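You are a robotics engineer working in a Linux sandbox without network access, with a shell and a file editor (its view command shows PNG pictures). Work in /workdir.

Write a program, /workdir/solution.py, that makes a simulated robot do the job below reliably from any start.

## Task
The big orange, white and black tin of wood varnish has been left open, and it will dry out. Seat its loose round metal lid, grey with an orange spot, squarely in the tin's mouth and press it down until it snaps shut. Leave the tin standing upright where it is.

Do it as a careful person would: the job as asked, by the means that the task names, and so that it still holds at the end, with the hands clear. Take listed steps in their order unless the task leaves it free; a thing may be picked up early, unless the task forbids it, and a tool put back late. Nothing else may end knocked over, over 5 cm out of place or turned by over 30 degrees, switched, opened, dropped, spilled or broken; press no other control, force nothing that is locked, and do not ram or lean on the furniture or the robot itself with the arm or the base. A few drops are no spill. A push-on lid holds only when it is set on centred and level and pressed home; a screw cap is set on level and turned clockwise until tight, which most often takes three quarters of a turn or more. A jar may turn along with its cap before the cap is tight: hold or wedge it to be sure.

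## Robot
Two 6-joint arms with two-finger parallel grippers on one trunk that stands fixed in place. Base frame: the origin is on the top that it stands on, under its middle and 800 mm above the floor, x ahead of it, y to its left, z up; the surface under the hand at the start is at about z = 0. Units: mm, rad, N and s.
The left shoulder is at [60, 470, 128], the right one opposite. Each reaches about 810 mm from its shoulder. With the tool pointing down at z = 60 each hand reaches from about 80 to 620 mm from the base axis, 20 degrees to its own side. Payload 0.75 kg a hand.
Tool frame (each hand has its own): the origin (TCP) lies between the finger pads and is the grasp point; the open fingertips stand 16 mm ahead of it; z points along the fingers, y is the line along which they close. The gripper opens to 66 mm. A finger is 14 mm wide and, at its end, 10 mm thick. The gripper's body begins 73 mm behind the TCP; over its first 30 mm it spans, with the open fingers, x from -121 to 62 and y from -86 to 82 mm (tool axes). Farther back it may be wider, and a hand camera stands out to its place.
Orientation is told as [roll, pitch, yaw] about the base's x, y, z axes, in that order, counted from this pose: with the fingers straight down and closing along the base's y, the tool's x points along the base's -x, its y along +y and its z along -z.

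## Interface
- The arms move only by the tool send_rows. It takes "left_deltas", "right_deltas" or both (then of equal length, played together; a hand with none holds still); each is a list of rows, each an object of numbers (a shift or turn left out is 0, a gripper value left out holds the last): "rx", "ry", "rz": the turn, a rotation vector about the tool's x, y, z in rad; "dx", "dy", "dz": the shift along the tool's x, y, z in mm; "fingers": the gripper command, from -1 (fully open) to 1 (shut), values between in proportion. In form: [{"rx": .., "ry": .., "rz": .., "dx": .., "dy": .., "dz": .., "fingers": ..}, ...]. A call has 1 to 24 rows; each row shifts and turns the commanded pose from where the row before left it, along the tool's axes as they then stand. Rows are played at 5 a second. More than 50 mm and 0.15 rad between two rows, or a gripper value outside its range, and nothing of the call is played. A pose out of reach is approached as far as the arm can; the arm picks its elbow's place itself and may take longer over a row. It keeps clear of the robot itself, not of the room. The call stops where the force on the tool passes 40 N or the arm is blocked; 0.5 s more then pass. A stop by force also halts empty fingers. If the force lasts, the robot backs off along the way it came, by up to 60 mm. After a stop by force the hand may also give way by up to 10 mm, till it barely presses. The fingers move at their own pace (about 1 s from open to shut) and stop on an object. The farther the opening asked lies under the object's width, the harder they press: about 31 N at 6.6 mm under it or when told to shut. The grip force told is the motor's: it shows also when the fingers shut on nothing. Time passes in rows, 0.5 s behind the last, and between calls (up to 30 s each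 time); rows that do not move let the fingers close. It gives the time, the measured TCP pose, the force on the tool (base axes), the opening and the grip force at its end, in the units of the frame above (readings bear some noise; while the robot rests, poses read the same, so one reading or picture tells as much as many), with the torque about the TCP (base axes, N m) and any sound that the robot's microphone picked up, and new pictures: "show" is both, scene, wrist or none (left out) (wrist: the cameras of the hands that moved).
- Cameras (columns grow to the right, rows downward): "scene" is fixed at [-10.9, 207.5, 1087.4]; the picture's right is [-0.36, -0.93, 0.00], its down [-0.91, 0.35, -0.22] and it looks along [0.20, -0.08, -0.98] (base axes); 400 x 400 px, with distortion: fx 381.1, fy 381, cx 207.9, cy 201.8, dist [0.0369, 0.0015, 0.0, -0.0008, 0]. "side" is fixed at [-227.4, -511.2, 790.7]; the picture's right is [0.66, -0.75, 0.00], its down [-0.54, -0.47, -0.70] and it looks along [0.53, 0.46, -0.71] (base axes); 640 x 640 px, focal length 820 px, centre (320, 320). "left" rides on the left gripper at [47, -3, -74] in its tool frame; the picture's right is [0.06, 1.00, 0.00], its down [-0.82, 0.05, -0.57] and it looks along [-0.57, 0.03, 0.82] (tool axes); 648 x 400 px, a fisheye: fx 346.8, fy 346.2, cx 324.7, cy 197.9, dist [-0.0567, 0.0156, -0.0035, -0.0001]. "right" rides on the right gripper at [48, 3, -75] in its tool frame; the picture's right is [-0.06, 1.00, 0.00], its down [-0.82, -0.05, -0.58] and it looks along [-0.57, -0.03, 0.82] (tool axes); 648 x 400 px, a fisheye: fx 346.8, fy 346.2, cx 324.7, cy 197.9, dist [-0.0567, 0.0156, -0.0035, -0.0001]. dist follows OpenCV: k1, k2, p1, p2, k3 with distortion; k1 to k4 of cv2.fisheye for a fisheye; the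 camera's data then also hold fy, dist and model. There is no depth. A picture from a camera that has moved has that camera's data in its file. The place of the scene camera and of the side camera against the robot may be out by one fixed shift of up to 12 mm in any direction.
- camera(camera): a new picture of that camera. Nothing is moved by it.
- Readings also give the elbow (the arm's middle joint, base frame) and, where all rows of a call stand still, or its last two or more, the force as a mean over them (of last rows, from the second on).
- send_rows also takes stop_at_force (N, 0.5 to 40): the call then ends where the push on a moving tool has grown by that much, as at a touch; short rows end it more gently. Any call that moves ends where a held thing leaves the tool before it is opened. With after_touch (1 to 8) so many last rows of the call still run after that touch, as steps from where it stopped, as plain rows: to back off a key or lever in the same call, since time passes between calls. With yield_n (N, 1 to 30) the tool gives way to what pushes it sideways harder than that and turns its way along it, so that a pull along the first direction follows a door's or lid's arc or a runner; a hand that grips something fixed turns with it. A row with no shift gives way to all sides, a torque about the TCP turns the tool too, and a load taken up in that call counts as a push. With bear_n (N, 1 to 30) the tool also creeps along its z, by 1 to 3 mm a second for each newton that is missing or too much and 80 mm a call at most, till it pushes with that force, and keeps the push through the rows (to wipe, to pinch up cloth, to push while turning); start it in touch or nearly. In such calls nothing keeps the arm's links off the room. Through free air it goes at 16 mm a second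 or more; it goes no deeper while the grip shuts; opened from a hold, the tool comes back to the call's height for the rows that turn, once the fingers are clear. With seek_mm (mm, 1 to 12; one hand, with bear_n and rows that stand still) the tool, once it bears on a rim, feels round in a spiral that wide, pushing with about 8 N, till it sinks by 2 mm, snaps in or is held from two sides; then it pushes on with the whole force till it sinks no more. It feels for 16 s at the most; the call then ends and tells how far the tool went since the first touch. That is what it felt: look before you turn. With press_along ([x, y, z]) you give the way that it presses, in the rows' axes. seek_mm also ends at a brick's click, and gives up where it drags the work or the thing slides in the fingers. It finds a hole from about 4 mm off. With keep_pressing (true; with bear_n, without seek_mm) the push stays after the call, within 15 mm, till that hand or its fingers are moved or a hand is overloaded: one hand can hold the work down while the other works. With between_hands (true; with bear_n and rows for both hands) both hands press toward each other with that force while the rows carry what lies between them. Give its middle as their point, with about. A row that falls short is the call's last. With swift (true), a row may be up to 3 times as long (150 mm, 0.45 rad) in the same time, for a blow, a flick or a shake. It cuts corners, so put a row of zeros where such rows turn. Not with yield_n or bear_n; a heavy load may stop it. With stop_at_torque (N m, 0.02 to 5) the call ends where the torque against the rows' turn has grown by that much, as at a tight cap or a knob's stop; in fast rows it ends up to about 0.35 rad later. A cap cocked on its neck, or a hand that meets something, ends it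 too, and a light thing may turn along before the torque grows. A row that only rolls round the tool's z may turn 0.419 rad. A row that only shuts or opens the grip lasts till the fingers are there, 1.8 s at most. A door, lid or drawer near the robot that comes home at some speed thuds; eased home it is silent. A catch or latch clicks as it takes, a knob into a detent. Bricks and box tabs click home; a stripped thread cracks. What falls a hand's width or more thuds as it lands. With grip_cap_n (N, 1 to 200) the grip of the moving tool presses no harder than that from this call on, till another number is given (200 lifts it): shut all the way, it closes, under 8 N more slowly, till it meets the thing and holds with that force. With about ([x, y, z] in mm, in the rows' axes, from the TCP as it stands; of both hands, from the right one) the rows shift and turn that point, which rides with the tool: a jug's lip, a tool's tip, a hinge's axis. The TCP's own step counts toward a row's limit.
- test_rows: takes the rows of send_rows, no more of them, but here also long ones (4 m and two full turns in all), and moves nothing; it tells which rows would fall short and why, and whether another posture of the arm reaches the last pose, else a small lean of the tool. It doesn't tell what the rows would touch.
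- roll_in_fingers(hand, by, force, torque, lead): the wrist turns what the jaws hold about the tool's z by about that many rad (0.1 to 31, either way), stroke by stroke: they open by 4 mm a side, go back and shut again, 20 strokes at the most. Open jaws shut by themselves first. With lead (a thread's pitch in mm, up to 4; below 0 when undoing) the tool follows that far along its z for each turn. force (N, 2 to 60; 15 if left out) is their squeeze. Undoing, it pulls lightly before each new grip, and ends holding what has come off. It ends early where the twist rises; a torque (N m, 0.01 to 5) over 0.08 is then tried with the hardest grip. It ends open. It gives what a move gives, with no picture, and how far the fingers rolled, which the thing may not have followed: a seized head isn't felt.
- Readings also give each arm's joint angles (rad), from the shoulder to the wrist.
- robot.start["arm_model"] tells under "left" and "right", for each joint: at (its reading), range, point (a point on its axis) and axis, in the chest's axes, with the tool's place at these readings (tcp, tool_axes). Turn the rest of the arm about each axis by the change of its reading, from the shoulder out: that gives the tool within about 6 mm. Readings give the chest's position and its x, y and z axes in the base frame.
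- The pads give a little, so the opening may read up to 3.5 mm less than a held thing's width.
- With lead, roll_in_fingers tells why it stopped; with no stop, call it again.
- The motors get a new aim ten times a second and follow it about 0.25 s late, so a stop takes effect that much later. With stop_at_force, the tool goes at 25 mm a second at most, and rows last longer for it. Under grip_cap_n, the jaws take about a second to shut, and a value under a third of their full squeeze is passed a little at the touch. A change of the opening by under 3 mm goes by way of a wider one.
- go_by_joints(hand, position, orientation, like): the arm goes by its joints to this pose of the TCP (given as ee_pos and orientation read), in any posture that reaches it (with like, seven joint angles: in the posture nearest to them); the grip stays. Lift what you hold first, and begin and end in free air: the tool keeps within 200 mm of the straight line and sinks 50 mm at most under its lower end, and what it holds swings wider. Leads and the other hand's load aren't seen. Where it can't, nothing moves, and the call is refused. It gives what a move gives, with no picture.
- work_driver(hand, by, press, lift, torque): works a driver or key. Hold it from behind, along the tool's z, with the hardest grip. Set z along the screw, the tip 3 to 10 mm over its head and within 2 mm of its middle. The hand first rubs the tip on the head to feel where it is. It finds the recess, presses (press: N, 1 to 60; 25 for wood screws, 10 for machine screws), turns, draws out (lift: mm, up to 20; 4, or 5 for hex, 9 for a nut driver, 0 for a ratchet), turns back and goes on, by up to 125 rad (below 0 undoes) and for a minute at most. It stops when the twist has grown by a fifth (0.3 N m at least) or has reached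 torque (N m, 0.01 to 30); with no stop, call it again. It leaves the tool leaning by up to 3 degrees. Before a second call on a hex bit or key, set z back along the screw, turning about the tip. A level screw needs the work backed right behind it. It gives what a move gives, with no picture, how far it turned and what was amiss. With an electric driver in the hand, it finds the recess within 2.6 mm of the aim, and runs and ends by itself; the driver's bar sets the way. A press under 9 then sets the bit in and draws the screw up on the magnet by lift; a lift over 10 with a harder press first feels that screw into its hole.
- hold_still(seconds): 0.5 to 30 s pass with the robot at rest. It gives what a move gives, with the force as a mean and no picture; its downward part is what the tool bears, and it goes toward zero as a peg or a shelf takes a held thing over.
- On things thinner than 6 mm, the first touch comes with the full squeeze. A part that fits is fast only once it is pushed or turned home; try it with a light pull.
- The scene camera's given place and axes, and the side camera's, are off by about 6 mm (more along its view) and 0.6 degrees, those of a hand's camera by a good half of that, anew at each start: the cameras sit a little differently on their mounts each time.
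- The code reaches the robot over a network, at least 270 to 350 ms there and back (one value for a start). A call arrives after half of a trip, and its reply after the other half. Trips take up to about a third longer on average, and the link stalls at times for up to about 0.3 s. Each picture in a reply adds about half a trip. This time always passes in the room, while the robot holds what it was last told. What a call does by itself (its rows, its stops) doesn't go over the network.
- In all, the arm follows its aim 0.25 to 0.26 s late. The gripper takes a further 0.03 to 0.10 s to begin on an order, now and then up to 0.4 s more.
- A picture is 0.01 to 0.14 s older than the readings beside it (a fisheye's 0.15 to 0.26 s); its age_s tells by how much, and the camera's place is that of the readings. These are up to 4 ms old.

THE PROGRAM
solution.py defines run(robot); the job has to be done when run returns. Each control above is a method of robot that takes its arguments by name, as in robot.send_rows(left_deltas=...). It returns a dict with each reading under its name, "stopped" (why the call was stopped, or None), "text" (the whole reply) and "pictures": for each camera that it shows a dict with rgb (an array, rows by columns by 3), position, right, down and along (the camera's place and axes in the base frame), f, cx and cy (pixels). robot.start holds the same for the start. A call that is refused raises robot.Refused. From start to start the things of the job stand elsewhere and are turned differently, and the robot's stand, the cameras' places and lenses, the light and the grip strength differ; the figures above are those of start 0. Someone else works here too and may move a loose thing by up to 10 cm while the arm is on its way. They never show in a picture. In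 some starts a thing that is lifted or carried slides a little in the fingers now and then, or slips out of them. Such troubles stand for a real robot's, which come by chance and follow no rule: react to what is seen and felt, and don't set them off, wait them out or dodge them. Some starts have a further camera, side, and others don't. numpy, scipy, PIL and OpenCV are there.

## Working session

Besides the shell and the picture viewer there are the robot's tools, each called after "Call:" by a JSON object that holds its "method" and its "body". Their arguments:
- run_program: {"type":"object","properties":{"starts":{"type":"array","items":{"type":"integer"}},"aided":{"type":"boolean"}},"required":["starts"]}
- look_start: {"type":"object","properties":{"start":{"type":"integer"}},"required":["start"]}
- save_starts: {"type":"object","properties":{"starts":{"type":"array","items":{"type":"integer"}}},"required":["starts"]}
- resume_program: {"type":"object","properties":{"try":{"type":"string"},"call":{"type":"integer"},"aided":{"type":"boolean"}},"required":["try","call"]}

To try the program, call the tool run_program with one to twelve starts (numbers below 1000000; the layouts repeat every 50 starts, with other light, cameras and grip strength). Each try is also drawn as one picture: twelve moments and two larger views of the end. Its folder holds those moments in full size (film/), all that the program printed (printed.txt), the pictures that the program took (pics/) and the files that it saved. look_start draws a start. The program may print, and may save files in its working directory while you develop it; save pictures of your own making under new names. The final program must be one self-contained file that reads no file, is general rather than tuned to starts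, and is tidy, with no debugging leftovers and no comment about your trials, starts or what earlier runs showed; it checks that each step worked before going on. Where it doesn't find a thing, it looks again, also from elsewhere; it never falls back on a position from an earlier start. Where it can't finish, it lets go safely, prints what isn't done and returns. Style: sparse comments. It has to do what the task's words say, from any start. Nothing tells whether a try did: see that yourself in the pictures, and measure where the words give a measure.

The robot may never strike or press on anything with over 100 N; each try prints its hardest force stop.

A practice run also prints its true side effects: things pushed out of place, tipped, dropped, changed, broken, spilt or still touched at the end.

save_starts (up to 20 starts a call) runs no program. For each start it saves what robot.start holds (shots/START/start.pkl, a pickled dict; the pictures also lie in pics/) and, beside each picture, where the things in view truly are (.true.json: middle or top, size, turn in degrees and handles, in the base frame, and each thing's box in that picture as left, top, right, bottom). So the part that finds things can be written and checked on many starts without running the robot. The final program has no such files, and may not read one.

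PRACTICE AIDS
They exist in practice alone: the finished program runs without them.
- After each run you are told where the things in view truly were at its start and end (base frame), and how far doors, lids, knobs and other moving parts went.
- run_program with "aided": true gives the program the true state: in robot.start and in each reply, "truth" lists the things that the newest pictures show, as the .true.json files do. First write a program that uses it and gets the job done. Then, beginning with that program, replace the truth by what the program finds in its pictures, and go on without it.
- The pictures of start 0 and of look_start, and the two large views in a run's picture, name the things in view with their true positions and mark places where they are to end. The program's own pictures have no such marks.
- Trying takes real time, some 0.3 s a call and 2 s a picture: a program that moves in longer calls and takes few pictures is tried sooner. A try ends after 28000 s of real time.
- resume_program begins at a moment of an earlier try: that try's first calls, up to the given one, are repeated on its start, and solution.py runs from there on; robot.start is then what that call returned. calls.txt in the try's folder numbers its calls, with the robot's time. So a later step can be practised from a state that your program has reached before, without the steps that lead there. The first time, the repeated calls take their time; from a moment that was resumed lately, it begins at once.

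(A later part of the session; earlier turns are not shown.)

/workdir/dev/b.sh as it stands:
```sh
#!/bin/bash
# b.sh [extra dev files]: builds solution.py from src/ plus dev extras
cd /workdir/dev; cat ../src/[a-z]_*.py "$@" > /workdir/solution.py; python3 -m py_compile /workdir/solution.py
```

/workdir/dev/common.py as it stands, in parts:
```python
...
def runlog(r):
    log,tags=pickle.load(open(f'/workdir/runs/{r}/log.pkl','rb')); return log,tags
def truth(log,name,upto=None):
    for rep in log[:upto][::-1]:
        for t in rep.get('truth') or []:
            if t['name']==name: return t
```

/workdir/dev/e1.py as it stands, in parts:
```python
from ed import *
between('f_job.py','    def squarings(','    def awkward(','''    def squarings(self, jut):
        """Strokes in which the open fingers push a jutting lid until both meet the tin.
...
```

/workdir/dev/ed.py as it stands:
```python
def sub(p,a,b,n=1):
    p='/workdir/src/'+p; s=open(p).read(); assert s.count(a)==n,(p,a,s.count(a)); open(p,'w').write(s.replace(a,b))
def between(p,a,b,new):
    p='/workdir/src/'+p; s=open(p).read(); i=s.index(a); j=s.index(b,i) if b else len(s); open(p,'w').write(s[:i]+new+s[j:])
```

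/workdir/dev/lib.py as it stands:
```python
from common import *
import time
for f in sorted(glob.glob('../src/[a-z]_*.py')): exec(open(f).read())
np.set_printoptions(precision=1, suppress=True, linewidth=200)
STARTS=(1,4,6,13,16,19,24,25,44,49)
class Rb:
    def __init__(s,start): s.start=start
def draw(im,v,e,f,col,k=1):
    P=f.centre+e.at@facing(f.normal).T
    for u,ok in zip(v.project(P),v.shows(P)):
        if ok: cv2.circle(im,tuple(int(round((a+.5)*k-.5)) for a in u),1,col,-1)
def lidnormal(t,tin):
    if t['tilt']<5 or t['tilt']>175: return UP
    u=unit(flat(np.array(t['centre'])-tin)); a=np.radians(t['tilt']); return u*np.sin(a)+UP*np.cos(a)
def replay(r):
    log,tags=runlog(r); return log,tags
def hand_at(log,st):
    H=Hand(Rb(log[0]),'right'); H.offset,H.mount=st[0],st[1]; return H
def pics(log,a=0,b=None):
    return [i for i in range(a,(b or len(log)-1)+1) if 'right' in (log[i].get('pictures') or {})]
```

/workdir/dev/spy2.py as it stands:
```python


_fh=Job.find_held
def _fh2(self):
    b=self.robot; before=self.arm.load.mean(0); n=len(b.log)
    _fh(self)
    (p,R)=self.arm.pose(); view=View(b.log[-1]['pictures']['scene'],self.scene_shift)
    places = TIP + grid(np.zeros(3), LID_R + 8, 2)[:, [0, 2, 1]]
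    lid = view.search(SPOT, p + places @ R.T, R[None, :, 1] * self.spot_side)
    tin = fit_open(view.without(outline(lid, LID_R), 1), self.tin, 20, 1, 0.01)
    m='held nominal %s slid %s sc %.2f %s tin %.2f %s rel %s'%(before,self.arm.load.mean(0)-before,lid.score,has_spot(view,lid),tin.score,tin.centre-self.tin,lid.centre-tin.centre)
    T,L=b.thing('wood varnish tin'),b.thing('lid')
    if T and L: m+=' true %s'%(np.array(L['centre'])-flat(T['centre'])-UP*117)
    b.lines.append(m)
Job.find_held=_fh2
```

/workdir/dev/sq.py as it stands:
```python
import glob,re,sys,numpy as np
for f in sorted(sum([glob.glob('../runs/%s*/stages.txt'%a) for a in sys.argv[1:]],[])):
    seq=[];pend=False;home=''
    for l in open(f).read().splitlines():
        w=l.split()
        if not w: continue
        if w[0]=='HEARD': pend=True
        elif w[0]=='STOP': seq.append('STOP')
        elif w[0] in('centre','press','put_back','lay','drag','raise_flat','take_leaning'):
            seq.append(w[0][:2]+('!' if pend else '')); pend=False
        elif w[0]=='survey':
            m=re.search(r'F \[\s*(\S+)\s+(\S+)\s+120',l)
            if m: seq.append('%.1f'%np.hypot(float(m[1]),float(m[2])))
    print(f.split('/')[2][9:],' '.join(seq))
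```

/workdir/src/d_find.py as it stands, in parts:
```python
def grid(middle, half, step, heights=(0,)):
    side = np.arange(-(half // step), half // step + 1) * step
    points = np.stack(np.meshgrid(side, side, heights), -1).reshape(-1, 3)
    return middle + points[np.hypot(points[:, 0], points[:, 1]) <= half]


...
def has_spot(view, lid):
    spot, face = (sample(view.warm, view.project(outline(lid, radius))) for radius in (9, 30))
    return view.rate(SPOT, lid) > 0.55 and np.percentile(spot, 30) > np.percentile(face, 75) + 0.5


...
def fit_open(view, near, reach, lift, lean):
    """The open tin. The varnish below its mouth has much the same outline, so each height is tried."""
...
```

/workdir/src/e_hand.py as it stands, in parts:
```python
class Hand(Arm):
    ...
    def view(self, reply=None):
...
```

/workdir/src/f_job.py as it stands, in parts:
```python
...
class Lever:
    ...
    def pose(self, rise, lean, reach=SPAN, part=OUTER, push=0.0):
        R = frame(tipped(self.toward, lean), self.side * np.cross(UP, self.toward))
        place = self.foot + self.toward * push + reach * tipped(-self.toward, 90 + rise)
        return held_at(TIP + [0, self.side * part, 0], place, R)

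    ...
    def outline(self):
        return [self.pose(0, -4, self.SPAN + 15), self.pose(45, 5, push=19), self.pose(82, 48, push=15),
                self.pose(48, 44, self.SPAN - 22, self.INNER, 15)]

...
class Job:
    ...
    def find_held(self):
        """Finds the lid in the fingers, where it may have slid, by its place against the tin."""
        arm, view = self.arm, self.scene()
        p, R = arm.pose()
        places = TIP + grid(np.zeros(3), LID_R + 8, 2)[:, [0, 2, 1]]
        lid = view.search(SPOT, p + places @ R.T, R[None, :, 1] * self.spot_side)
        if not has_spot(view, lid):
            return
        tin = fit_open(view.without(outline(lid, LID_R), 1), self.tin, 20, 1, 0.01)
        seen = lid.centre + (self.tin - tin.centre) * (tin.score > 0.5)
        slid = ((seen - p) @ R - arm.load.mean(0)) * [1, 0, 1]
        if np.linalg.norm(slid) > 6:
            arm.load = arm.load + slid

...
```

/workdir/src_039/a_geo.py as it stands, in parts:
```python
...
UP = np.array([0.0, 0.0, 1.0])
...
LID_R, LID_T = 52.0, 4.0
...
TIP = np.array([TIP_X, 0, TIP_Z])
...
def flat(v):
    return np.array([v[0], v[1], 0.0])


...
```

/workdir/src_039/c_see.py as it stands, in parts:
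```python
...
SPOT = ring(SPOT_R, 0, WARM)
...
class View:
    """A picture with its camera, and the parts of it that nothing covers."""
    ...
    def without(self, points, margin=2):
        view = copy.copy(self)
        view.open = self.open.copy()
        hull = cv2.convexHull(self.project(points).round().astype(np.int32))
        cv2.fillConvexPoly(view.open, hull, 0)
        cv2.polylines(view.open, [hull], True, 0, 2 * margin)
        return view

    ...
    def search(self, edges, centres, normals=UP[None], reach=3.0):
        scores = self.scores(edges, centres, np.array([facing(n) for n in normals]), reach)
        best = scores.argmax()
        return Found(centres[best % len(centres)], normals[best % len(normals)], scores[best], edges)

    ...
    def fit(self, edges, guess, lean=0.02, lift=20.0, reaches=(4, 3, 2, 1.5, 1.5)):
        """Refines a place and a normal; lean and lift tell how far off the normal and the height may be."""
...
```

```bash
cd /workdir/dev; python3 sq.py 044; grep -h held ../runs/044*/stages.txt; OMP_NUM_THREADS=1 python3 q15.py 044 | cut -c1-140
```

```text
25805 ta la 21.8 ce 1.6 3.1 ce 1.7 pr! 0.7
26112 dr ra la 33.8 ce 0.4 pr! 0.3 pu 0.5
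27320 ta la 28.7 ce 0.7 pr! 0.4
27529 ta la 36.1 ce 1.2 pr! 0.4
27643 ta la 33.5 ce 0.6 pr! 0.3
27810 dr ra la 35.2 ce 0.9 pr! 0.6 pu 0.9
27933 dr ra la 26.5 ce 0.9 0.5 pr! 0.5 pu 0.8
28035 dr ra la 30.6 ce 1.3 1.0 pr! 0.3 pu 0.6
held nominal [29.5  0.  40. ] slid [0. 0. 0.] sc 0.92 True tin 0.58 [ 2.6  3.  -0.4] rel [ 31.4 -73.4 127.3] true [ 27. -69. 121.]
held nominal [ 3.5  0.  47. ] slid [ 0.4  0.  -9.4] sc 0.92 True tin 0.90 [-0.9  4.3  0.9] rel [ 72.3 -81.1 124.4] true [ 67. -77. 120.]
held nominal [21.3  0.  43.9] slid [ 1.   0.  -6.2] sc 0.92 True tin 0.63 [ 0.1  1.3 -1.2] rel [ 45.  -79.3 130.7] true [ 42. -77. 125.]
held nominal [-22.5   0.   40. ] slid [-9.4  0.  -8.5] sc 0.92 True tin 0.82 [-2.3 -1.5 -0.4] rel [-43.1 -85.8 133.3] true [-37. -88. 127.]
held nominal [-22.5   0.   40. ] slid [0. 0. 0.] sc 0.92 True tin 0.65 [-2.7  2.   0.2] rel [-34.  -89.8 126.7] true [-28. -87. 123.]
held nominal [ 3.5  0.  47. ] slid [-1.4  0.  -6.6] sc 0.92 True tin 0.83 [0.2 0.9 0.4] rel [  46.3 -108.   121.8] true [  43. -105.  118.]
held nominal [ 3.5  0.  47. ] slid [0. 0. 0.] sc 0.92 True tin 0.86 [ 0.3 -1.5 -1.3] rel [  16.3 -109.8  124. ] true [  15. -109.  119.]
held nominal [ 3.5  0.  47. ] slid [0. 0. 0.] sc 0.92 True tin 0.69 [ 1.4 -3.  -1.1] rel [  43.7 -109.6  123.4] true [  41. -109.  117.]
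25805 r lean 12 flip +1 z [-10. -12. -12.   4.] adv [37.8  0.4  6.7] F [0. 8. 9. 1.] | 21.8 > -1.5 0.7 tin 5.2 
25805 l lean 12 flip +1 z [ -9. -10. -10.  10.] adv [18.1  2.1  4.5] F [-1. 12. 12. -0.] | 3.1 > -0.7 1.6 tin 7.3 
26112 r lean 12 flip +1 z [-12. -14. -14.   8.] adv [49.9  3.4  2.4] F [-1. 12. 13. -0.] | 33.8 > 0.0 0.4 tin 5.7 
27320 r lean 12 flip +1 z [-10.  -8.  -8.  13.] adv [44.3  2.4  2.8] F [ 1. 10. 10.  1.] | 28.7 > -0.7 0.2 tin 4.7 
27529 r lean 12 flip -1 z [ -9. -10. -10.  10.] adv [50.3  1.   4.3] F [-2. 12. 14.  2.] | 36.1 > -1.2 -0.1 tin 3.1 
27643 r lean 13 flip +1 z [-14. -12. -12.   9.] adv [52.1  0.2  1.8] F [-2. 17. 14.  0.] | 33.5 > -0.6 -0.2 tin 7.1 
27810 r lean 12 flip +1 z [-13. -14. -14.   8.] adv [53.6  0.4  4.8] F [-2. 16. 16.  0.] | 35.2 > 0.2 0.8 tin 7.8 
27933 r lean 13 flip +1 z [-12. -12. -12.   7.] adv [43.2  0.9  1.2] F [-1. 17. 17. -2.] | 26.5 > -0.7 -0.5 tin 5.2 
28035 r lean 13 flip -1 z [-7. -9. -9. 10.] adv [46.9  1.1  2.6] F [-1. 18. 19.  1.] | 30.6 > -1.1 0.8 tin 2.0 
```

```bash
cd /workdir/dev; python3 - <<'EOF'
from ed import *
sub('f_job.py','''        lid = view.search(SPOT, p + places @ R.T, R[None, :, 1] * self.spot_side)
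''','''        lid = view.fit(SPOT, view.search(SPOT, p + places @ R.T, R[None, :, 1] * self.spot_side), 0.01, 1)
''')
EOF
cat > q22.py <<'EOF'
from lib import *
import re
for d in sorted(glob.glob('../runs/044*')):
    run=d.split('/')[-1]; log,tags=runlog(run); t=[t for t in tags if t[0]=='lay'][0]
    i=[i for i in range(t[1],t[2]) if 'scene' in (log[i].get('pictures') or {})][0]
    H=hand_at(log,t[3]); p,R=H.pose(log[i-1]); view=View(log[i]['pictures']['scene'],t[3][3]); side=np.sign(R[2,1])
    places = TIP + grid(np.zeros(3), LID_R + 8, 2)[:, [0, 2, 1]]
    lid = view.fit(SPOT, view.search(SPOT, p + places @ R.T, R[None, :, 1] * side), 0.01, 1)
    tin = fit_open(view.without(outline(lid, LID_R), 1), t[3][2], 40, 1, 0.01)
    T,L=truth(log,'wood varnish tin',i+1),truth(log,'lid',i+1)
    print(run,has_spot(view,lid),lid.centre-tin.centre-(np.array(L['centre'])-flat(T['centre'])-UP*117),(lid.centre-p)@R)
EOF
python3 q22.py
```

```text
044_start25805 True [ 1.9 -1.1  4.8] [33.1  1.  45.1]
044_start26112 True [ 0.6 -0.9  4.9] [ 2.5  1.2 46.3]
044_start27320 True [0.  1.6 5.5] [22.1  1.  43.8]
044_start27529 True [-1.7  1.8  4.6] [-29.2  -0.3  31.4]
044_start27643 True [-2.4 -0.9  4.7] [-23.2  -1.   38.9]
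044_start27810 True [-0.6 -0.7  4.7] [ 3.5  0.8 45.1]
044_start27933 True [-2.6  0.8  4.6] [ 2.9  0.2 51.6]
044_start28035 True [0.1 2.4 4.2] [ 5.   0.7 46.8]
```

```bash
cd /workdir/dev; ./b.sh spy.py spy2.py; rm -rf ../src_044; cp -r ../src ../src_044
```

```text
(no output)
```

Call:
{"method": "run_program", "body": {"starts": [28100,28202,28303,28404,28507,28609,28711,28815,28916,29017,29118,29219]}}

```text
start 28100: the program ran to its end; ended at 195 s after 78 calls; force stops 0; side effects: none; picture: runs/045_start28100/film.png
truly, at the start (base frame, mm): wood varnish tin middle [68.0, -165.0, 59.0], turned -134.0 degrees; model table middle [310.0, 325.0, 51.0], turned 172.0 degrees; plywood offcut middle [410.0, 495.0, 5.0], turned -145.0 degrees; plywood offcut middle [385.0, 550.0, 5.0], turned 160.0 degrees; paint mixing cup middle [260.0, 435.0, 23.0], turned 180.0 degrees; model stool middle [480.0, 290.0, 38.0], turned -168.0 degrees; beeswax block middle [275.0, 540.0, 11.0], turned -85.0 degrees; battery charger middle [520.0, 550.0, 14.0], turned -90.0 degrees; sanding block middle [425.0, 660.0, 15.0], turned -176.0 degrees; small wooden chair middle [627.0, -531.0, 165.0], turned 174.0 degrees; sponge middle [275.0, 655.0, 16.0]; battery charger plug middle [628.0, 665.0, 78.0], turned -90.0 degrees; battery charger cord middle [574.0, 642.0, 11.0]; turntable plate middle [623.0, -541.0, 72.0], turned to 0.0 degrees (shut 0.0, open 90.0); charging lead middle [603.0, 310.0, 2.0]; blue art brush middle [430.0, 205.0, 5.0], turned -3.0 degrees
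truly, at the end (base frame, mm): wood varnish tin middle [72.0, -163.0, 59.0], turned -136.0 degrees; model table middle [310.0, 325.0, 51.0], turned 172.0 degrees; paint mixing cup middle [260.0, 435.0, 23.0], turned 180.0 degrees; beeswax block middle [275.0, 540.0, 11.0], turned -85.0 degrees; plywood offcut middle [410.0, 495.0, 5.0], turned -145.0 degrees; plywood offcut middle [385.0, 550.0, 5.0], turned 160.0 degrees; model stool middle [480.0, 290.0, 38.0], turned -168.0 degrees; small wooden chair middle [627.0, -531.0, 165.0], turned 174.0 degrees; sponge middle [275.0, 655.0, 16.0]; rinsing glass middle [265.0, 205.0, 46.0], turned 180.0 degrees; battery charger middle [520.0, 550.0, 14.0], turned -90.0 degrees; sanding block middle [425.0, 660.0, 15.0], turned -176.0 degrees; turntable plate middle [623.0, -541.0, 72.0], turned to 0.0 degrees (shut 0.0, open 90.0); blue art brush middle [430.0, 205.0, 5.0], turned -3.0 degrees; lid middle [72.0, -163.0, 119.0], turned 139.0 degrees; red art brush middle [425.0, 165.0, 5.0], turned 3.0 degrees
truly, parts that move: turntable plate turns from 0 (shut) to 90 (open) degrees: 0 at the start, 0 to 0 on the way, 0 at the end; teach arm fore link turns from 0 (shut) to 100 (open) degrees: 0 at the start, 0 to 0 on the way, 0 at the end; teach arm upper link turns from 0 (shut) to 60 (open) degrees: -0 at the start, -0 to -0 on the way, -0 at the end; teach arm hand turns from 0 (shut) to 110 (open) degrees: 0 at the start, 0 to 0 on the way, 0 at the end
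The lid is shut.
drag rais lay cent pres put_

start 28202: the program ran to its end; ended at 214 s after 87 calls; force stops 0; side effects: none; picture: runs/045_start28202/film.png
truly, at the start (base frame, mm): wood varnish tin middle [117.0, -138.0, 59.0], turned -129.0 degrees; model table middle [310.0, 375.0, 51.0], turned 172.0 degrees; plywood offcut middle [410.0, 545.0, 5.0], turned -145.0 degrees; model stool middle [480.0, 340.0, 38.0], turned -168.0 degrees; paint mixing cup middle [260.0, 485.0, 23.0], turned -180.0 degrees; plywood offcut middle [385.0, 600.0, 5.0], turned 160.0 degrees; beeswax block middle [275.0, 590.0, 11.0], turned -85.0 degrees; battery charger middle [520.0, 600.0, 14.0], turned -90.0 degrees; blue art brush middle [430.0, 255.0, 5.0], turned -3.0 degrees; rinsing glass middle [265.0, 255.0, 46.0], turned 180.0 degrees; sanding block middle [425.0, 710.0, 15.0], turned -176.0 degrees; charging lead middle [602.0, 360.0, 2.0]; sponge middle [275.0, 705.0, 16.0]; red art brush middle [425.0, 215.0, 5.0], turned 3.0 degrees; battery charger cord middle [574.0, 692.0, 11.0]; battery charger plug middle [628.0, 715.0, 78.0], turned -90.0 degrees
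truly, at the end (base frame, mm): wood varnish tin middle [119.0, -140.0, 59.0], turned -128.0 degrees; model table middle [310.0, 375.0, 51.0], turned 172.0 degrees; paint mixing cup middle [260.0, 485.0, 23.0], turned -180.0 degrees; model stool middle [480.0, 340.0, 38.0], turned -168.0 degrees; beeswax block middle [275.0, 590.0, 11.0], turned -85.0 degrees; plywood offcut middle [410.0, 545.0, 5.0], turned -145.0 degrees; rinsing glass middle [265.0, 255.0, 46.0], turned 180.0 degrees; plywood offcut middle [385.0, 600.0, 5.0], turned 160.0 degrees; small wooden chair middle [627.0, -481.0, 165.0], turned 174.0 degrees; blue art brush middle [430.0, 255.0, 5.0], turned -3.0 degrees; sponge middle [275.0, 705.0, 16.0]; turntable plate middle [624.0, -491.0, 72.0], turned to 0.0 degrees (shut 0.0, open 90.0); battery charger middle [520.0, 600.0, 14.0], turned -90.0 degrees; lid middle [119.0, -140.0, 119.0], turned -67.0 degrees; lid of the green paint middle [270.0, 145.0, 45.0], turned 180.0 degrees; lid of the blue paint middle [350.0, 145.0, 45.0], turned 180.0 degrees
truly, parts that move: turntable plate turns from 0 (shut) to 90 (open) degrees: 0 at the start, 0 to 0 on the way, 0 at the end; teach arm fore link turns from 0 (shut) to 100 (open) degrees: 0 at the start, 0 to 0 on the way, 0 at the end; teach arm upper link turns from 0 (shut) to 60 (open) degrees: -0 at the start, -0 to -0 on the way, -0 at the end; teach arm hand turns from 0 (shut) to 110 (open) degrees: 0 at the start, 0 to 0 on the way, 0 at the end; teach arm swivel turns from 0 (shut) to -45 (open) degrees: -0 at the start, -0 to -0 on the way, -0 at the end
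The lid is shut.
drag rais lay cent pres put_

start 28303: the program ran to its end; ended at 165 s after 67 calls; force stops 0; side effects: none; picture: runs/045_start28303/film.png
truly, at the start (base frame, mm): wood varnish tin middle [96.0, -159.0, 59.0], turned -33.0 degrees; model table middle [310.0, 325.0, 51.0], turned 172.0 degrees; plywood offcut middle [410.0, 495.0, 5.0], turned -145.0 degrees; plywood offcut middle [385.0, 550.0, 5.0], turned 160.0 degrees; paint mixing cup middle [260.0, 435.0, 23.0], turned -180.0 degrees; beeswax block middle [275.0, 540.0, 11.0], turned -85.0 degrees; model stool middle [480.0, 290.0, 38.0], turned -168.0 degrees; battery charger middle [520.0, 550.0, 14.0], turned -90.0 degrees; sanding block middle [425.0, 660.0, 15.0], turned -176.0 degrees; sponge middle [275.0, 655.0, 16.0]; small wooden chair middle [627.0, -531.0, 165.0], turned 174.0 degrees; battery charger plug middle [628.0, 665.0, 78.0], turned -90.0 degrees; battery charger cord middle [574.0, 642.0, 11.0]; charging lead middle [602.0, 310.0, 2.0]; turntable plate middle [624.0, -541.0, 72.0], turned to 0.0 degrees (shut 0.0, open 90.0); blue art brush middle [430.0, 205.0, 5.0], turned -3.0 degrees
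truly, at the end (base frame, mm): wood varnish tin middle [101.0, -159.0, 59.0], turned -31.0 degrees; model table middle [310.0, 325.0, 51.0], turned 172.0 degrees; paint mixing cup middle [260.0, 435.0, 23.0], turned -180.0 degrees; beeswax block middle [275.0, 540.0, 11.0], turned -85.0 degrees; plywood offcut middle [410.0, 495.0, 5.0], turned -145.0 degrees; plywood offcut middle [385.0, 550.0, 5.0], turned 160.0 degrees; model stool middle [480.0, 290.0, 38.0], turned -168.0 degrees; sponge middle [275.0, 655.0, 16.0]; small wooden chair middle [627.0, -531.0, 165.0], turned 174.0 degrees; rinsing glass middle [265.0, 205.0, 46.0], turned 180.0 degrees; battery charger middle [520.0, 550.0, 14.0], turned -90.0 degrees; sanding block middle [425.0, 660.0, 15.0], turned -176.0 degrees; lid middle [101.0, -159.0, 119.0], turned 124.0 degrees; turntable plate middle [624.0, -541.0, 72.0], turned to 0.0 degrees (shut 0.0, open 90.0); blue art brush middle [430.0, 205.0, 5.0], turned -3.0 degrees; red art brush middle [425.0, 165.0, 5.0], turned 3.0 degrees
truly, parts that move: turntable plate turns from 0 (shut) to 90 (open) degrees: 0 at the start, 0 to 0 on the way, 0 at the end; teach arm fore link turns from 0 (shut) to 100 (open) degrees: 0 at the start, 0 to 0 on the way, 0 at the end; teach arm hand turns from 0 (shut) to 110 (open) degrees: 0 at the start, 0 to 0 on the way, 0 at the end; teach arm upper link turns from 0 (shut) to 60 (open) degrees: -0 at the start, -0 to -0 on the way, -0 at the end
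The lid is shut.
rais lay cent pres put_

start 28404: the program ran to its end; ended at 213 s after 83 calls; force stops 0; side effects: none; picture: runs/045_start28404/film.png
truly, at the start (base frame, mm): wood varnish tin middle [143.0, -152.0, 59.0], turned 91.0 degrees; model table middle [310.0, 375.0, 51.0], turned 172.0 degrees; model stool middle [480.0, 340.0, 38.0], turned -168.0 degrees; plywood offcut middle [410.0, 545.0, 5.0], turned -145.0 degrees; paint mixing cup middle [260.0, 485.0, 23.0], turned 180.0 degrees; plywood offcut middle [385.0, 600.0, 5.0], turned 160.0 degrees; small wooden chair middle [627.0, -481.0, 165.0], turned 174.0 degrees; beeswax block middle [275.0, 590.0, 11.0], turned -85.0 degrees; battery charger middle [520.0, 600.0, 14.0], turned -90.0 degrees; turntable plate middle [623.0, -491.0, 72.0], turned to 0.0 degrees (shut 0.0, open 90.0); blue art brush middle [430.0, 255.0, 5.0], turned -3.0 degrees; rinsing glass middle [265.0, 255.0, 46.0], turned 180.0 degrees; sanding block middle [425.0, 710.0, 15.0], turned -176.0 degrees; charging lead middle [603.0, 360.0, 2.0]; sponge middle [275.0, 705.0, 16.0]; red art brush middle [425.0, 215.0, 5.0], turned 3.0 degrees
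truly, at the end (base frame, mm): wood varnish tin middle [139.0, -151.0, 59.0], turned 94.0 degrees; model table middle [310.0, 375.0, 51.0], turned 172.0 degrees; paint mixing cup middle [260.0, 485.0, 23.0], turned 180.0 degrees; beeswax block middle [275.0, 590.0, 11.0], turned -85.0 degrees; model stool middle [480.0, 340.0, 38.0], turned -168.0 degrees; plywood offcut middle [410.0, 545.0, 5.0], turned -145.0 degrees; rinsing glass middle [265.0, 255.0, 46.0], turned 180.0 degrees; small wooden chair middle [627.0, -481.0, 165.0], turned 174.0 degrees; plywood offcut middle [385.0, 600.0, 5.0], turned 160.0 degrees; turntable plate middle [623.0, -491.0, 72.0], turned to 0.0 degrees (shut 0.0, open 90.0); sponge middle [275.0, 705.0, 16.0]; blue art brush middle [430.0, 255.0, 5.0], turned -3.0 degrees; battery charger middle [520.0, 600.0, 14.0], turned -90.0 degrees; lid middle [139.0, -151.0, 119.0], turned -118.0 degrees; lid of the green paint middle [270.0, 145.0, 45.0], turned 180.0 degrees; lid of the blue paint middle [350.0, 145.0, 45.0], turned 180.0 degrees
truly, parts that move: turntable plate turns from 0 (shut) to 90 (open) degrees: 0 at the start, 0 to 0 on the way, 0 at the end; teach arm fore link turns from 0 (shut) to 100 (open) degrees: 0 at the start, 0 to 0 on the way, 0 at the end; teach arm upper link turns from 0 (shut) to 60 (open) degrees: -0 at the start, -0 to -0 on the way, -0 at the end; teach arm hand turns from 0 (shut) to 110 (open) degrees: 0 at the start, 0 to 0 on the way, 0 at the end
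The lid is shut.
drag rais lay cent pres put_

start 28507: the program ran to its end; ended at 233 s after 94 calls; force stops 0; side effects: none; picture: runs/045_start28507/film.png
truly, at the start (base frame, mm): wood varnish tin middle [118.0, -207.0, 59.0], turned -39.0 degrees; sanding block middle [425.0, 510.0, 15.0], turned -176.0 degrees; plywood offcut middle [385.0, 400.0, 5.0], turned 160.0 degrees; sponge middle [275.0, 505.0, 16.0]; plywood offcut middle [410.0, 345.0, 5.0], turned -145.0 degrees; battery charger middle [520.0, 400.0, 14.0], turned -90.0 degrees; beeswax block middle [275.0, 390.0, 11.0], turned -85.0 degrees; battery charger plug middle [628.0, 515.0, 78.0], turned -90.0 degrees; battery charger cord middle [574.0, 492.0, 11.0]; paint mixing cup middle [260.0, 285.0, 23.0], turned -180.0 degrees; model table middle [310.0, 175.0, 51.0], turned 172.0 degrees; lid middle [200.0, -305.0, 2.0], turned 180.0 degrees; teach arm upper link middle [563.0, -242.0, 127.0], turned to -0.0 degrees (shut 0.0, open 60.0); model stool middle [480.0, 140.0, 38.0], turned -168.0 degrees; teach arm fore link middle [554.0, -267.0, 90.0], turned to 0.0 degrees (shut 0.0, open 100.0); lid of the green paint middle [270.0, -55.0, 45.0], turned 180.0 degrees
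truly, at the end (base frame, mm): wood varnish tin middle [119.0, -208.0, 59.0], turned -40.0 degrees; sponge middle [275.0, 505.0, 16.0]; beeswax block middle [275.0, 390.0, 11.0], turned -85.0 degrees; plywood offcut middle [385.0, 400.0, 5.0], turned 160.0 degrees; sanding block middle [425.0, 510.0, 15.0], turned -176.0 degrees; paint mixing cup middle [260.0, 285.0, 23.0], turned -180.0 degrees; plywood offcut middle [410.0, 345.0, 5.0], turned -145.0 degrees; model table middle [310.0, 175.0, 51.0], turned 172.0 degrees; lid middle [119.0, -208.0, 119.0], turned -176.0 degrees; teach arm upper link middle [563.0, -242.0, 127.0], turned to -0.0 degrees (shut 0.0, open 60.0); teach arm fore link middle [554.0, -267.0, 90.0], turned to 0.0 degrees (shut 0.0, open 100.0); battery charger middle [520.0, 400.0, 14.0], turned -90.0 degrees; battery charger plug middle [628.0, 515.0, 78.0], turned -90.0 degrees; teach arm hand middle [549.0, -251.0, 38.0], turned to 0.0 degrees (shut 0.0, open 110.0); battery charger cord middle [574.0, 492.0, 11.0]; small wooden chair middle [627.0, -681.0, 165.0], turned 174.0 degrees
truly, parts that move: teach arm upper link turns from 0 (shut) to 60 (open) degrees: -0 at the start, -0 to -0 on the way, -0 at the end; teach arm fore link turns from 0 (shut) to 100 (open) degrees: 0 at the start, 0 to 0 on the way, 0 at the end; teach arm hand turns from 0 (shut) to 110 (open) degrees: 0 at the start, 0 to 0 on the way, 0 at the end
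The lid is shut.
drag rais lay cent cent pres put_

start 28609: the program ran to its end; ended at 236 s after 90 calls; force stops 0; side effects: none; picture: runs/045_start28609/film.png
truly, at the start (base frame, mm): wood varnish tin middle [166.0, -93.0, 59.0], turned 70.0 degrees; plywood offcut middle [410.0, 495.0, 5.0], turned -145.0 degrees; model table middle [310.0, 325.0, 51.0], turned 172.0 degrees; plywood offcut middle [385.0, 550.0, 5.0], turned 160.0 degrees; paint mixing cup middle [260.0, 435.0, 23.0], turned 180.0 degrees; beeswax block middle [275.0, 540.0, 11.0], turned -85.0 degrees; battery charger middle [520.0, 550.0, 14.0], turned -90.0 degrees; model stool middle [480.0, 290.0, 38.0], turned -168.0 degrees; sanding block middle [425.0, 660.0, 15.0], turned -176.0 degrees; sponge middle [275.0, 655.0, 16.0]; small wooden chair middle [627.0, -531.0, 165.0], turned 174.0 degrees; charging lead middle [603.0, 310.0, 2.0]; blue art brush middle [430.0, 205.0, 5.0], turned -3.0 degrees; rinsing glass middle [265.0, 205.0, 46.0], turned 180.0 degrees; red art brush middle [425.0, 165.0, 5.0], turned 3.0 degrees; turntable plate middle [623.0, -541.0, 72.0], turned to 0.0 degrees (shut 0.0, open 90.0)
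truly, at the end (base frame, mm): wood varnish tin middle [165.0, -98.0, 59.0], turned 69.0 degrees; model table middle [310.0, 325.0, 51.0], turned 172.0 degrees; paint mixing cup middle [260.0, 435.0, 23.0], turned 180.0 degrees; beeswax block middle [275.0, 540.0, 11.0], turned -85.0 degrees; plywood offcut middle [410.0, 495.0, 5.0], turned -145.0 degrees; plywood offcut middle [385.0, 550.0, 5.0], turned 160.0 degrees; model stool middle [480.0, 290.0, 38.0], turned -168.0 degrees; sponge middle [275.0, 655.0, 16.0]; small wooden chair middle [627.0, -531.0, 165.0], turned 174.0 degrees; rinsing glass middle [265.0, 205.0, 46.0], turned 180.0 degrees; battery charger middle [520.0, 550.0, 14.0], turned -90.0 degrees; sanding block middle [425.0, 660.0, 15.0], turned -176.0 degrees; turntable plate middle [623.0, -541.0, 72.0], turned to 0.0 degrees (shut 0.0, open 90.0); lid middle [165.0, -98.0, 119.0], turned -115.0 degrees; blue art brush middle [430.0, 205.0, 5.0], turned -3.0 degrees; red art brush middle [425.0, 165.0, 5.0], turned 3.0 degrees
truly, parts that move: turntable plate turns from 0 (shut) to 90 (open) degrees: 0 at the start, 0 to 0 on the way, 0 at the end; teach arm fore link turns from 0 (shut) to 100 (open) degrees: 0 at the start, 0 to 0 on the way, 0 at the end; teach arm upper link turns from 0 (shut) to 60 (open) degrees: -0 at the start, -0 to -0 on the way, -0 at the end; teach arm hand turns from 0 (shut) to 110 (open) degrees: 0 at the start, 0 to 0 on the way, 0 at the end; teach arm swivel turns from 0 (shut) to -45 (open) degrees: -0 at the start, -0 to -0 on the way, -0 at the end
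The lid is shut.
drag rais lay cent pres put_

start 28711: the program ran to its end; ended at 298 s after 116 calls; force stops 0; side effects: none; picture: runs/045_start28711/film.png
truly, at the start (base frame, mm): wood varnish tin middle [162.0, -110.0, 59.0], turned -70.0 degrees; plywood offcut middle [410.0, 495.0, 5.0], turned -145.0 degrees; model table middle [310.0, 325.0, 51.0], turned 172.0 degrees; plywood offcut middle [385.0, 550.0, 5.0], turned 160.0 degrees; paint mixing cup middle [260.0, 435.0, 23.0], turned -180.0 degrees; beeswax block middle [275.0, 540.0, 11.0], turned -85.0 degrees; battery charger middle [520.0, 550.0, 14.0], turned -90.0 degrees; model stool middle [480.0, 290.0, 38.0], turned -168.0 degrees; sanding block middle [425.0, 660.0, 15.0], turned -176.0 degrees; sponge middle [275.0, 655.0, 16.0]; battery charger cord middle [574.0, 642.0, 11.0]; battery charger plug middle [628.0, 665.0, 78.0], turned -90.0 degrees; charging lead middle [602.0, 310.0, 2.0]; blue art brush middle [430.0, 205.0, 5.0], turned -3.0 degrees; rinsing glass middle [265.0, 205.0, 46.0], turned 180.0 degrees; lid middle [241.0, -223.0, 2.0], turned -116.0 degrees
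truly, at the end (base frame, mm): wood varnish tin middle [161.0, -115.0, 59.0], turned -67.0 degrees; model table middle [310.0, 325.0, 51.0], turned 172.0 degrees; paint mixing cup middle [260.0, 435.0, 23.0], turned -180.0 degrees; beeswax block middle [275.0, 540.0, 11.0], turned -85.0 degrees; plywood offcut middle [410.0, 495.0, 5.0], turned -145.0 degrees; plywood offcut middle [385.0, 550.0, 5.0], turned 160.0 degrees; model stool middle [480.0, 290.0, 38.0], turned -168.0 degrees; small wooden chair middle [627.0, -531.0, 165.0], turned 174.0 degrees; sponge middle [275.0, 655.0, 16.0]; rinsing glass middle [265.0, 205.0, 46.0], turned 180.0 degrees; battery charger middle [520.0, 550.0, 14.0], turned -90.0 degrees; sanding block middle [425.0, 660.0, 15.0], turned -176.0 degrees; turntable plate middle [624.0, -541.0, 72.0], turned to 0.0 degrees (shut 0.0, open 90.0); lid middle [161.0, -115.0, 119.0], turned -4.0 degrees; blue art brush middle [430.0, 205.0, 5.0], turned -3.0 degrees; red art brush middle [425.0, 165.0, 5.0], turned 3.0 degrees
truly, parts that move: turntable plate turns from 0 (shut) to 90 (open) degrees: 0 at the start, 0 to 0 on the way, 0 at the end; teach arm fore link turns from 0 (shut) to 100 (open) degrees: 0 at the start, 0 to 0 on the way, 0 at the end; teach arm upper link turns from 0 (shut) to 60 (open) degrees: -0 at the start, -0 to -0 on the way, -0 at the end; teach arm hand turns from 0 (shut) to 110 (open) degrees: 0 at the start, 0 to 0 on the way, 0 at the end; teach arm swivel turns from 0 (shut) to -45 (open) degrees: -0 at the start, -0 to -0 on the way, -0 at the end
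The lid is shut.
drag drag rais lay cent cent pres put_

start 28815: the program ran to its end; ended at 207 s after 81 calls; force stops 0; side effects: none; picture: runs/045_start28815/film.png
truly, at the start (base frame, mm): wood varnish tin middle [162.0, -164.0, 59.0], turned -94.0 degrees; model table middle [310.0, 425.0, 51.0], turned 172.0 degrees; model stool middle [480.0, 390.0, 38.0], turned -168.0 degrees; paint mixing cup middle [260.0, 535.0, 23.0], turned -180.0 degrees; plywood offcut middle [410.0, 595.0, 5.0], turned -145.0 degrees; blue art brush middle [430.0, 305.0, 5.0], turned -3.0 degrees; rinsing glass middle [265.0, 305.0, 46.0], turned 180.0 degrees; plywood offcut middle [385.0, 650.0, 5.0], turned 160.0 degrees; beeswax block middle [275.0, 640.0, 11.0], turned -85.0 degrees; battery charger middle [520.0, 650.0, 14.0], turned -90.0 degrees; red art brush middle [425.0, 265.0, 5.0], turned 3.0 degrees; charging lead middle [602.0, 410.0, 2.0]; lid of the red paint middle [430.0, 195.0, 45.0], turned 180.0 degrees; lid of the blue paint middle [350.0, 195.0, 45.0], turned 180.0 degrees; small wooden chair middle [627.0, -431.0, 165.0], turned 174.0 degrees; pot of red paint middle [430.0, 195.0, 24.0], turned 180.0 degrees
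truly, at the end (base frame, mm): wood varnish tin middle [165.0, -160.0, 59.0], turned -92.0 degrees; model table middle [310.0, 425.0, 51.0], turned 172.0 degrees; paint mixing cup middle [260.0, 535.0, 23.0], turned -180.0 degrees; rinsing glass middle [265.0, 305.0, 46.0], turned 180.0 degrees; model stool middle [480.0, 390.0, 38.0], turned -168.0 degrees; plywood offcut middle [410.0, 595.0, 5.0], turned -145.0 degrees; beeswax block middle [275.0, 640.0, 11.0], turned -85.0 degrees; small wooden chair middle [627.0, -431.0, 165.0], turned 174.0 degrees; blue art brush middle [430.0, 305.0, 5.0], turned -3.0 degrees; lid of the green paint middle [270.0, 195.0, 45.0], turned 180.0 degrees; lid of the blue paint middle [350.0, 195.0, 45.0], turned 180.0 degrees; lid middle [165.0, -160.0, 119.0], turned -30.0 degrees; plywood offcut middle [385.0, 650.0, 5.0], turned 160.0 degrees; red art brush middle [425.0, 265.0, 5.0], turned 3.0 degrees; lid of the red paint middle [430.0, 195.0, 45.0], turned 180.0 degrees; pot of green paint middle [270.0, 195.0, 24.0], turned 180.0 degrees
truly, parts that move: teach arm fore link turns from 0 (shut) to 100 (open) degrees: 0 at the start, 0 to 0 on the way, 0 at the end; teach arm upper link turns from 0 (shut) to 60 (open) degrees: -0 at the start, -0 to -0 on the way, -0 at the end; teach arm hand turns from 0 (shut) to 110 (open) degrees: 0 at the start, 0 to 0 on the way, 0 at the end; teach arm swivel turns from 0 (shut) to -45 (open) degrees: -0 at the start, -0 to -0 on the way, -0 at the end
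The lid is shut.
drag rais lay cent pres put_

start 28916: the program ran to its end; ended at 237 s after 90 calls; force stops 0; side effects: none; picture: runs/045_start28916/film.png
truly, at the start (base frame, mm): wood varnish tin middle [145.0, -128.0, 59.0], turned -155.0 degrees; plywood offcut middle [410.0, 495.0, 5.0], turned -145.0 degrees; model table middle [310.0, 325.0, 51.0], turned 172.0 degrees; plywood offcut middle [385.0, 550.0, 5.0], turned 160.0 degrees; paint mixing cup middle [260.0, 435.0, 23.0], turned 180.0 degrees; beeswax block middle [275.0, 540.0, 11.0], turned -85.0 degrees; battery charger middle [520.0, 550.0, 14.0], turned -90.0 degrees; model stool middle [480.0, 290.0, 38.0], turned -168.0 degrees; sanding block middle [425.0, 660.0, 15.0], turned -176.0 degrees; sponge middle [275.0, 655.0, 16.0]; battery charger cord middle [574.0, 642.0, 11.0]; battery charger plug middle [628.0, 665.0, 78.0], turned -90.0 degrees; charging lead middle [603.0, 310.0, 2.0]; blue art brush middle [430.0, 205.0, 5.0], turned -3.0 degrees; rinsing glass middle [265.0, 205.0, 46.0], turned 180.0 degrees; small wooden chair middle [627.0, -531.0, 165.0], turned 174.0 degrees
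truly, at the end (base frame, mm): wood varnish tin middle [145.0, -131.0, 59.0], turned -153.0 degrees; model table middle [310.0, 325.0, 51.0], turned 172.0 degrees; paint mixing cup middle [260.0, 435.0, 23.0], turned 180.0 degrees; beeswax block middle [275.0, 540.0, 11.0], turned -85.0 degrees; plywood offcut middle [410.0, 495.0, 5.0], turned -145.0 degrees; plywood offcut middle [385.0, 550.0, 5.0], turned 160.0 degrees; model stool middle [480.0, 290.0, 38.0], turned -168.0 degrees; small wooden chair middle [627.0, -531.0, 165.0], turned 174.0 degrees; sponge middle [275.0, 655.0, 16.0]; rinsing glass middle [265.0, 205.0, 46.0], turned 180.0 degrees; battery charger middle [520.0, 550.0, 14.0], turned -90.0 degrees; sanding block middle [425.0, 660.0, 15.0], turned -176.0 degrees; lid middle [145.0, -131.0, 119.0], turned -141.0 degrees; turntable plate middle [623.0, -541.0, 72.0], turned to 0.0 degrees (shut 0.0, open 90.0); blue art brush middle [430.0, 205.0, 5.0], turned -3.0 degrees; red art brush middle [425.0, 165.0, 5.0], turned 3.0 degrees
truly, parts that move: turntable plate turns from 0 (shut) to 90 (open) degrees: 0 at the start, 0 to 0 on the way, 0 at the end; teach arm fore link turns from 0 (shut) to 100 (open) degrees: 0 at the start, 0 to 0 on the way, 0 at the end; teach arm upper link turns from 0 (shut) to 60 (open) degrees: -0 at the start, -0 to -0 on the way, -0 at the end; teach arm hand turns from 0 (shut) to 110 (open) degrees: 0 at the start, 0 to 0 on the way, 0 at the end; teach arm swivel turns from 0 (shut) to -45 (open) degrees: -0 at the start, -0 to -0 on the way, -0 at the end
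The lid is shut.
drag rais lay cent pres put_

start 29017: the program ran to its end; ended at 215 s after 83 calls; force stops 0; side effects: none; picture: runs/045_start29017/film.png
truly, at the start (base frame, mm): wood varnish tin middle [128.0, -110.0, 59.0], turned 141.0 degrees; plywood offcut middle [410.0, 445.0, 5.0], turned -145.0 degrees; plywood offcut middle [385.0, 500.0, 5.0], turned 160.0 degrees; battery charger middle [520.0, 500.0, 14.0], turned -90.0 degrees; beeswax block middle [275.0, 490.0, 11.0], turned -85.0 degrees; model table middle [310.0, 275.0, 51.0], turned 172.0 degrees; sanding block middle [425.0, 610.0, 15.0], turned -176.0 degrees; paint mixing cup middle [260.0, 385.0, 23.0], turned -180.0 degrees; sponge middle [275.0, 605.0, 16.0]; model stool middle [480.0, 240.0, 38.0], turned -168.0 degrees; lid middle [200.0, -205.0, 2.0], turned 180.0 degrees; battery charger plug middle [628.0, 615.0, 78.0], turned -90.0 degrees; battery charger cord middle [574.0, 592.0, 11.0]; charging lead middle [602.0, 260.0, 2.0]; blue art brush middle [430.0, 155.0, 5.0], turned -3.0 degrees; rinsing glass middle [265.0, 155.0, 46.0], turned 180.0 degrees
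truly, at the end (base frame, mm): wood varnish tin middle [128.0, -108.0, 59.0], turned 136.0 degrees; model table middle [310.0, 275.0, 51.0], turned 172.0 degrees; paint mixing cup middle [260.0, 385.0, 23.0], turned -180.0 degrees; beeswax block middle [275.0, 490.0, 11.0], turned -85.0 degrees; plywood offcut middle [385.0, 500.0, 5.0], turned 160.0 degrees; plywood offcut middle [410.0, 445.0, 5.0], turned -145.0 degrees; sponge middle [275.0, 605.0, 16.0]; sanding block middle [425.0, 610.0, 15.0], turned -176.0 degrees; battery charger middle [520.0, 500.0, 14.0], turned -90.0 degrees; model stool middle [480.0, 240.0, 38.0], turned -168.0 degrees; small wooden chair middle [627.0, -581.0, 165.0], turned 174.0 degrees; rinsing glass middle [265.0, 155.0, 46.0], turned 180.0 degrees; turntable plate middle [624.0, -591.0, 72.0], turned to 0.0 degrees (shut 0.0, open 90.0); battery charger plug middle [628.0, 615.0, 78.0], turned -90.0 degrees; lid middle [128.0, -108.0, 119.0], turned 171.0 degrees; battery charger cord middle [574.0, 592.0, 11.0]
truly, parts that move: teach arm fore link turns from 0 (shut) to 100 (open) degrees: 0 at the start, 0 to 0 on the way, 0 at the end; teach arm upper link turns from 0 (shut) to 60 (open) degrees: -0 at the start, -0 to -0 on the way, -0 at the end; turntable plate turns from 0 (shut) to 90 (open) degrees: 0 at the start, 0 to 0 on the way, 0 at the end; teach arm hand turns from 0 (shut) to 110 (open) degrees: 0 at the start, 0 to 0 on the way, 0 at the end
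The lid is shut.
rais lay cent pres put_ put_

start 29118: the program ran to its end; ended at 179 s after 72 calls; force stops 0; side effects: none; picture: runs/045_start29118/film.png
truly, at the start (base frame, mm): wood varnish tin middle [91.0, -203.0, 59.0], turned -59.0 degrees; plywood offcut middle [410.0, 445.0, 5.0], turned -145.0 degrees; plywood offcut middle [385.0, 500.0, 5.0], turned 160.0 degrees; beeswax block middle [275.0, 490.0, 11.0], turned -85.0 degrees; battery charger middle [520.0, 500.0, 14.0], turned -90.0 degrees; sanding block middle [425.0, 610.0, 15.0], turned -176.0 degrees; paint mixing cup middle [260.0, 385.0, 23.0], turned -180.0 degrees; model table middle [310.0, 275.0, 51.0], turned 172.0 degrees; sponge middle [275.0, 605.0, 16.0]; model stool middle [480.0, 240.0, 38.0], turned -168.0 degrees; battery charger cord middle [574.0, 592.0, 11.0]; battery charger plug middle [628.0, 615.0, 78.0], turned -90.0 degrees; charging lead middle [602.0, 260.0, 2.0]; lid middle [200.0, -205.0, 2.0], turned 180.0 degrees; blue art brush middle [430.0, 155.0, 5.0], turned -3.0 degrees; rinsing glass middle [265.0, 155.0, 46.0], turned 180.0 degrees
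truly, at the end (base frame, mm): wood varnish tin middle [95.0, -201.0, 59.0], turned -57.0 degrees; model table middle [310.0, 275.0, 51.0], turned 172.0 degrees; paint mixing cup middle [260.0, 385.0, 23.0], turned -180.0 degrees; beeswax block middle [275.0, 490.0, 11.0], turned -85.0 degrees; plywood offcut middle [385.0, 500.0, 5.0], turned 160.0 degrees; plywood offcut middle [410.0, 445.0, 5.0], turned -145.0 degrees; sponge middle [275.0, 605.0, 16.0]; sanding block middle [425.0, 610.0, 15.0], turned -176.0 degrees; small wooden chair middle [627.0, -581.0, 165.0], turned 174.0 degrees; battery charger middle [520.0, 500.0, 14.0], turned -90.0 degrees; lid middle [95.0, -201.0, 119.0], turned 179.0 degrees; model stool middle [480.0, 240.0, 38.0], turned -168.0 degrees; rinsing glass middle [265.0, 155.0, 46.0], turned 180.0 degrees; turntable plate middle [624.0, -591.0, 72.0], turned to 0.0 degrees (shut 0.0, open 90.0); teach arm fore link middle [554.0, -167.0, 90.0], turned to 0.0 degrees (shut 0.0, open 100.0); battery charger plug middle [628.0, 615.0, 78.0], turned -90.0 degrees
truly, parts that move: teach arm upper link turns from 0 (shut) to 60 (open) degrees: -0 at the start, -0 to -0 on the way, -0 at the end; teach arm fore link turns from 0 (shut) to 100 (open) degrees: 0 at the start, 0 to 0 on the way, 0 at the end; turntable plate turns from 0 (shut) to 90 (open) degrees: 0 at the start, 0 to 0 on the way, 0 at the end; teach arm hand turns from 0 (shut) to 110 (open) degrees: 0 at the start, 0 to 0 on the way, 0 at the end; teach arm swivel turns from 0 (shut) to -45 (open) degrees: -0 at the start, -0 to -0 on the way, -0 at the end
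The lid is shut.
rais lay cent pres put_

start 29219: the program ran to its end; ended at 194 s after 81 calls; force stops 0; side effects: none; picture: runs/045_start29219/film.png
truly, at the start (base frame, mm): wood varnish tin middle [60.0, -211.0, 59.0], turned -141.0 degrees; plywood offcut middle [410.0, 445.0, 5.0], turned -145.0 degrees; plywood offcut middle [385.0, 500.0, 5.0], turned 160.0 degrees; battery charger middle [520.0, 500.0, 14.0], turned -90.0 degrees; beeswax block middle [275.0, 490.0, 11.0], turned -85.0 degrees; model table middle [310.0, 275.0, 51.0], turned 172.0 degrees; sanding block middle [425.0, 610.0, 15.0], turned -176.0 degrees; paint mixing cup middle [260.0, 385.0, 23.0], turned -180.0 degrees; sponge middle [275.0, 605.0, 16.0]; model stool middle [480.0, 240.0, 38.0], turned -168.0 degrees; battery charger plug middle [628.0, 615.0, 78.0], turned -90.0 degrees; battery charger cord middle [574.0, 592.0, 11.0]; small wooden chair middle [627.0, -581.0, 165.0], turned 174.0 degrees; turntable plate middle [624.0, -591.0, 72.0], turned to 0.0 degrees (shut 0.0, open 90.0); red elbow wire middle [557.0, -152.0, 147.0]; teach arm fore link middle [554.0, -167.0, 90.0], turned to 0.0 degrees (shut 0.0, open 100.0)
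truly, at the end (base frame, mm): wood varnish tin middle [63.0, -211.0, 59.0], turned -136.0 degrees; model table middle [310.0, 275.0, 51.0], turned 172.0 degrees; paint mixing cup middle [260.0, 385.0, 23.0], turned -180.0 degrees; beeswax block middle [275.0, 490.0, 11.0], turned -85.0 degrees; plywood offcut middle [385.0, 500.0, 5.0], turned 160.0 degrees; plywood offcut middle [410.0, 445.0, 5.0], turned -145.0 degrees; sponge middle [275.0, 605.0, 16.0]; sanding block middle [425.0, 610.0, 15.0], turned -176.0 degrees; battery charger middle [520.0, 500.0, 14.0], turned -90.0 degrees; model stool middle [480.0, 240.0, 38.0], turned -168.0 degrees; small wooden chair middle [627.0, -581.0, 165.0], turned 174.0 degrees; lid middle [63.0, -211.0, 119.0], turned 172.0 degrees; rinsing glass middle [265.0, 155.0, 46.0], turned 180.0 degrees; turntable plate middle [624.0, -591.0, 72.0], turned to 0.0 degrees (shut 0.0, open 90.0); battery charger plug middle [628.0, 615.0, 78.0], turned -90.0 degrees; battery charger cord middle [574.0, 592.0, 11.0]
truly, parts that move: turntable plate turns from 0 (shut) to 90 (open) degrees: 0 at the start, 0 to 0 on the way, 0 at the end; teach arm fore link turns from 0 (shut) to 100 (open) degrees: 0 at the start, 0 to 0 on the way, 0 at the end; teach arm upper link turns from 0 (shut) to 60 (open) degrees: -0 at the start, -0 to -0 on the way, -0 at the end; teach arm hand turns from 0 (shut) to 110 (open) degrees: 0 at the start, 0 to 0 on the way, 0 at the end
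The lid is shut.
drag rais lay cent pres put_
```

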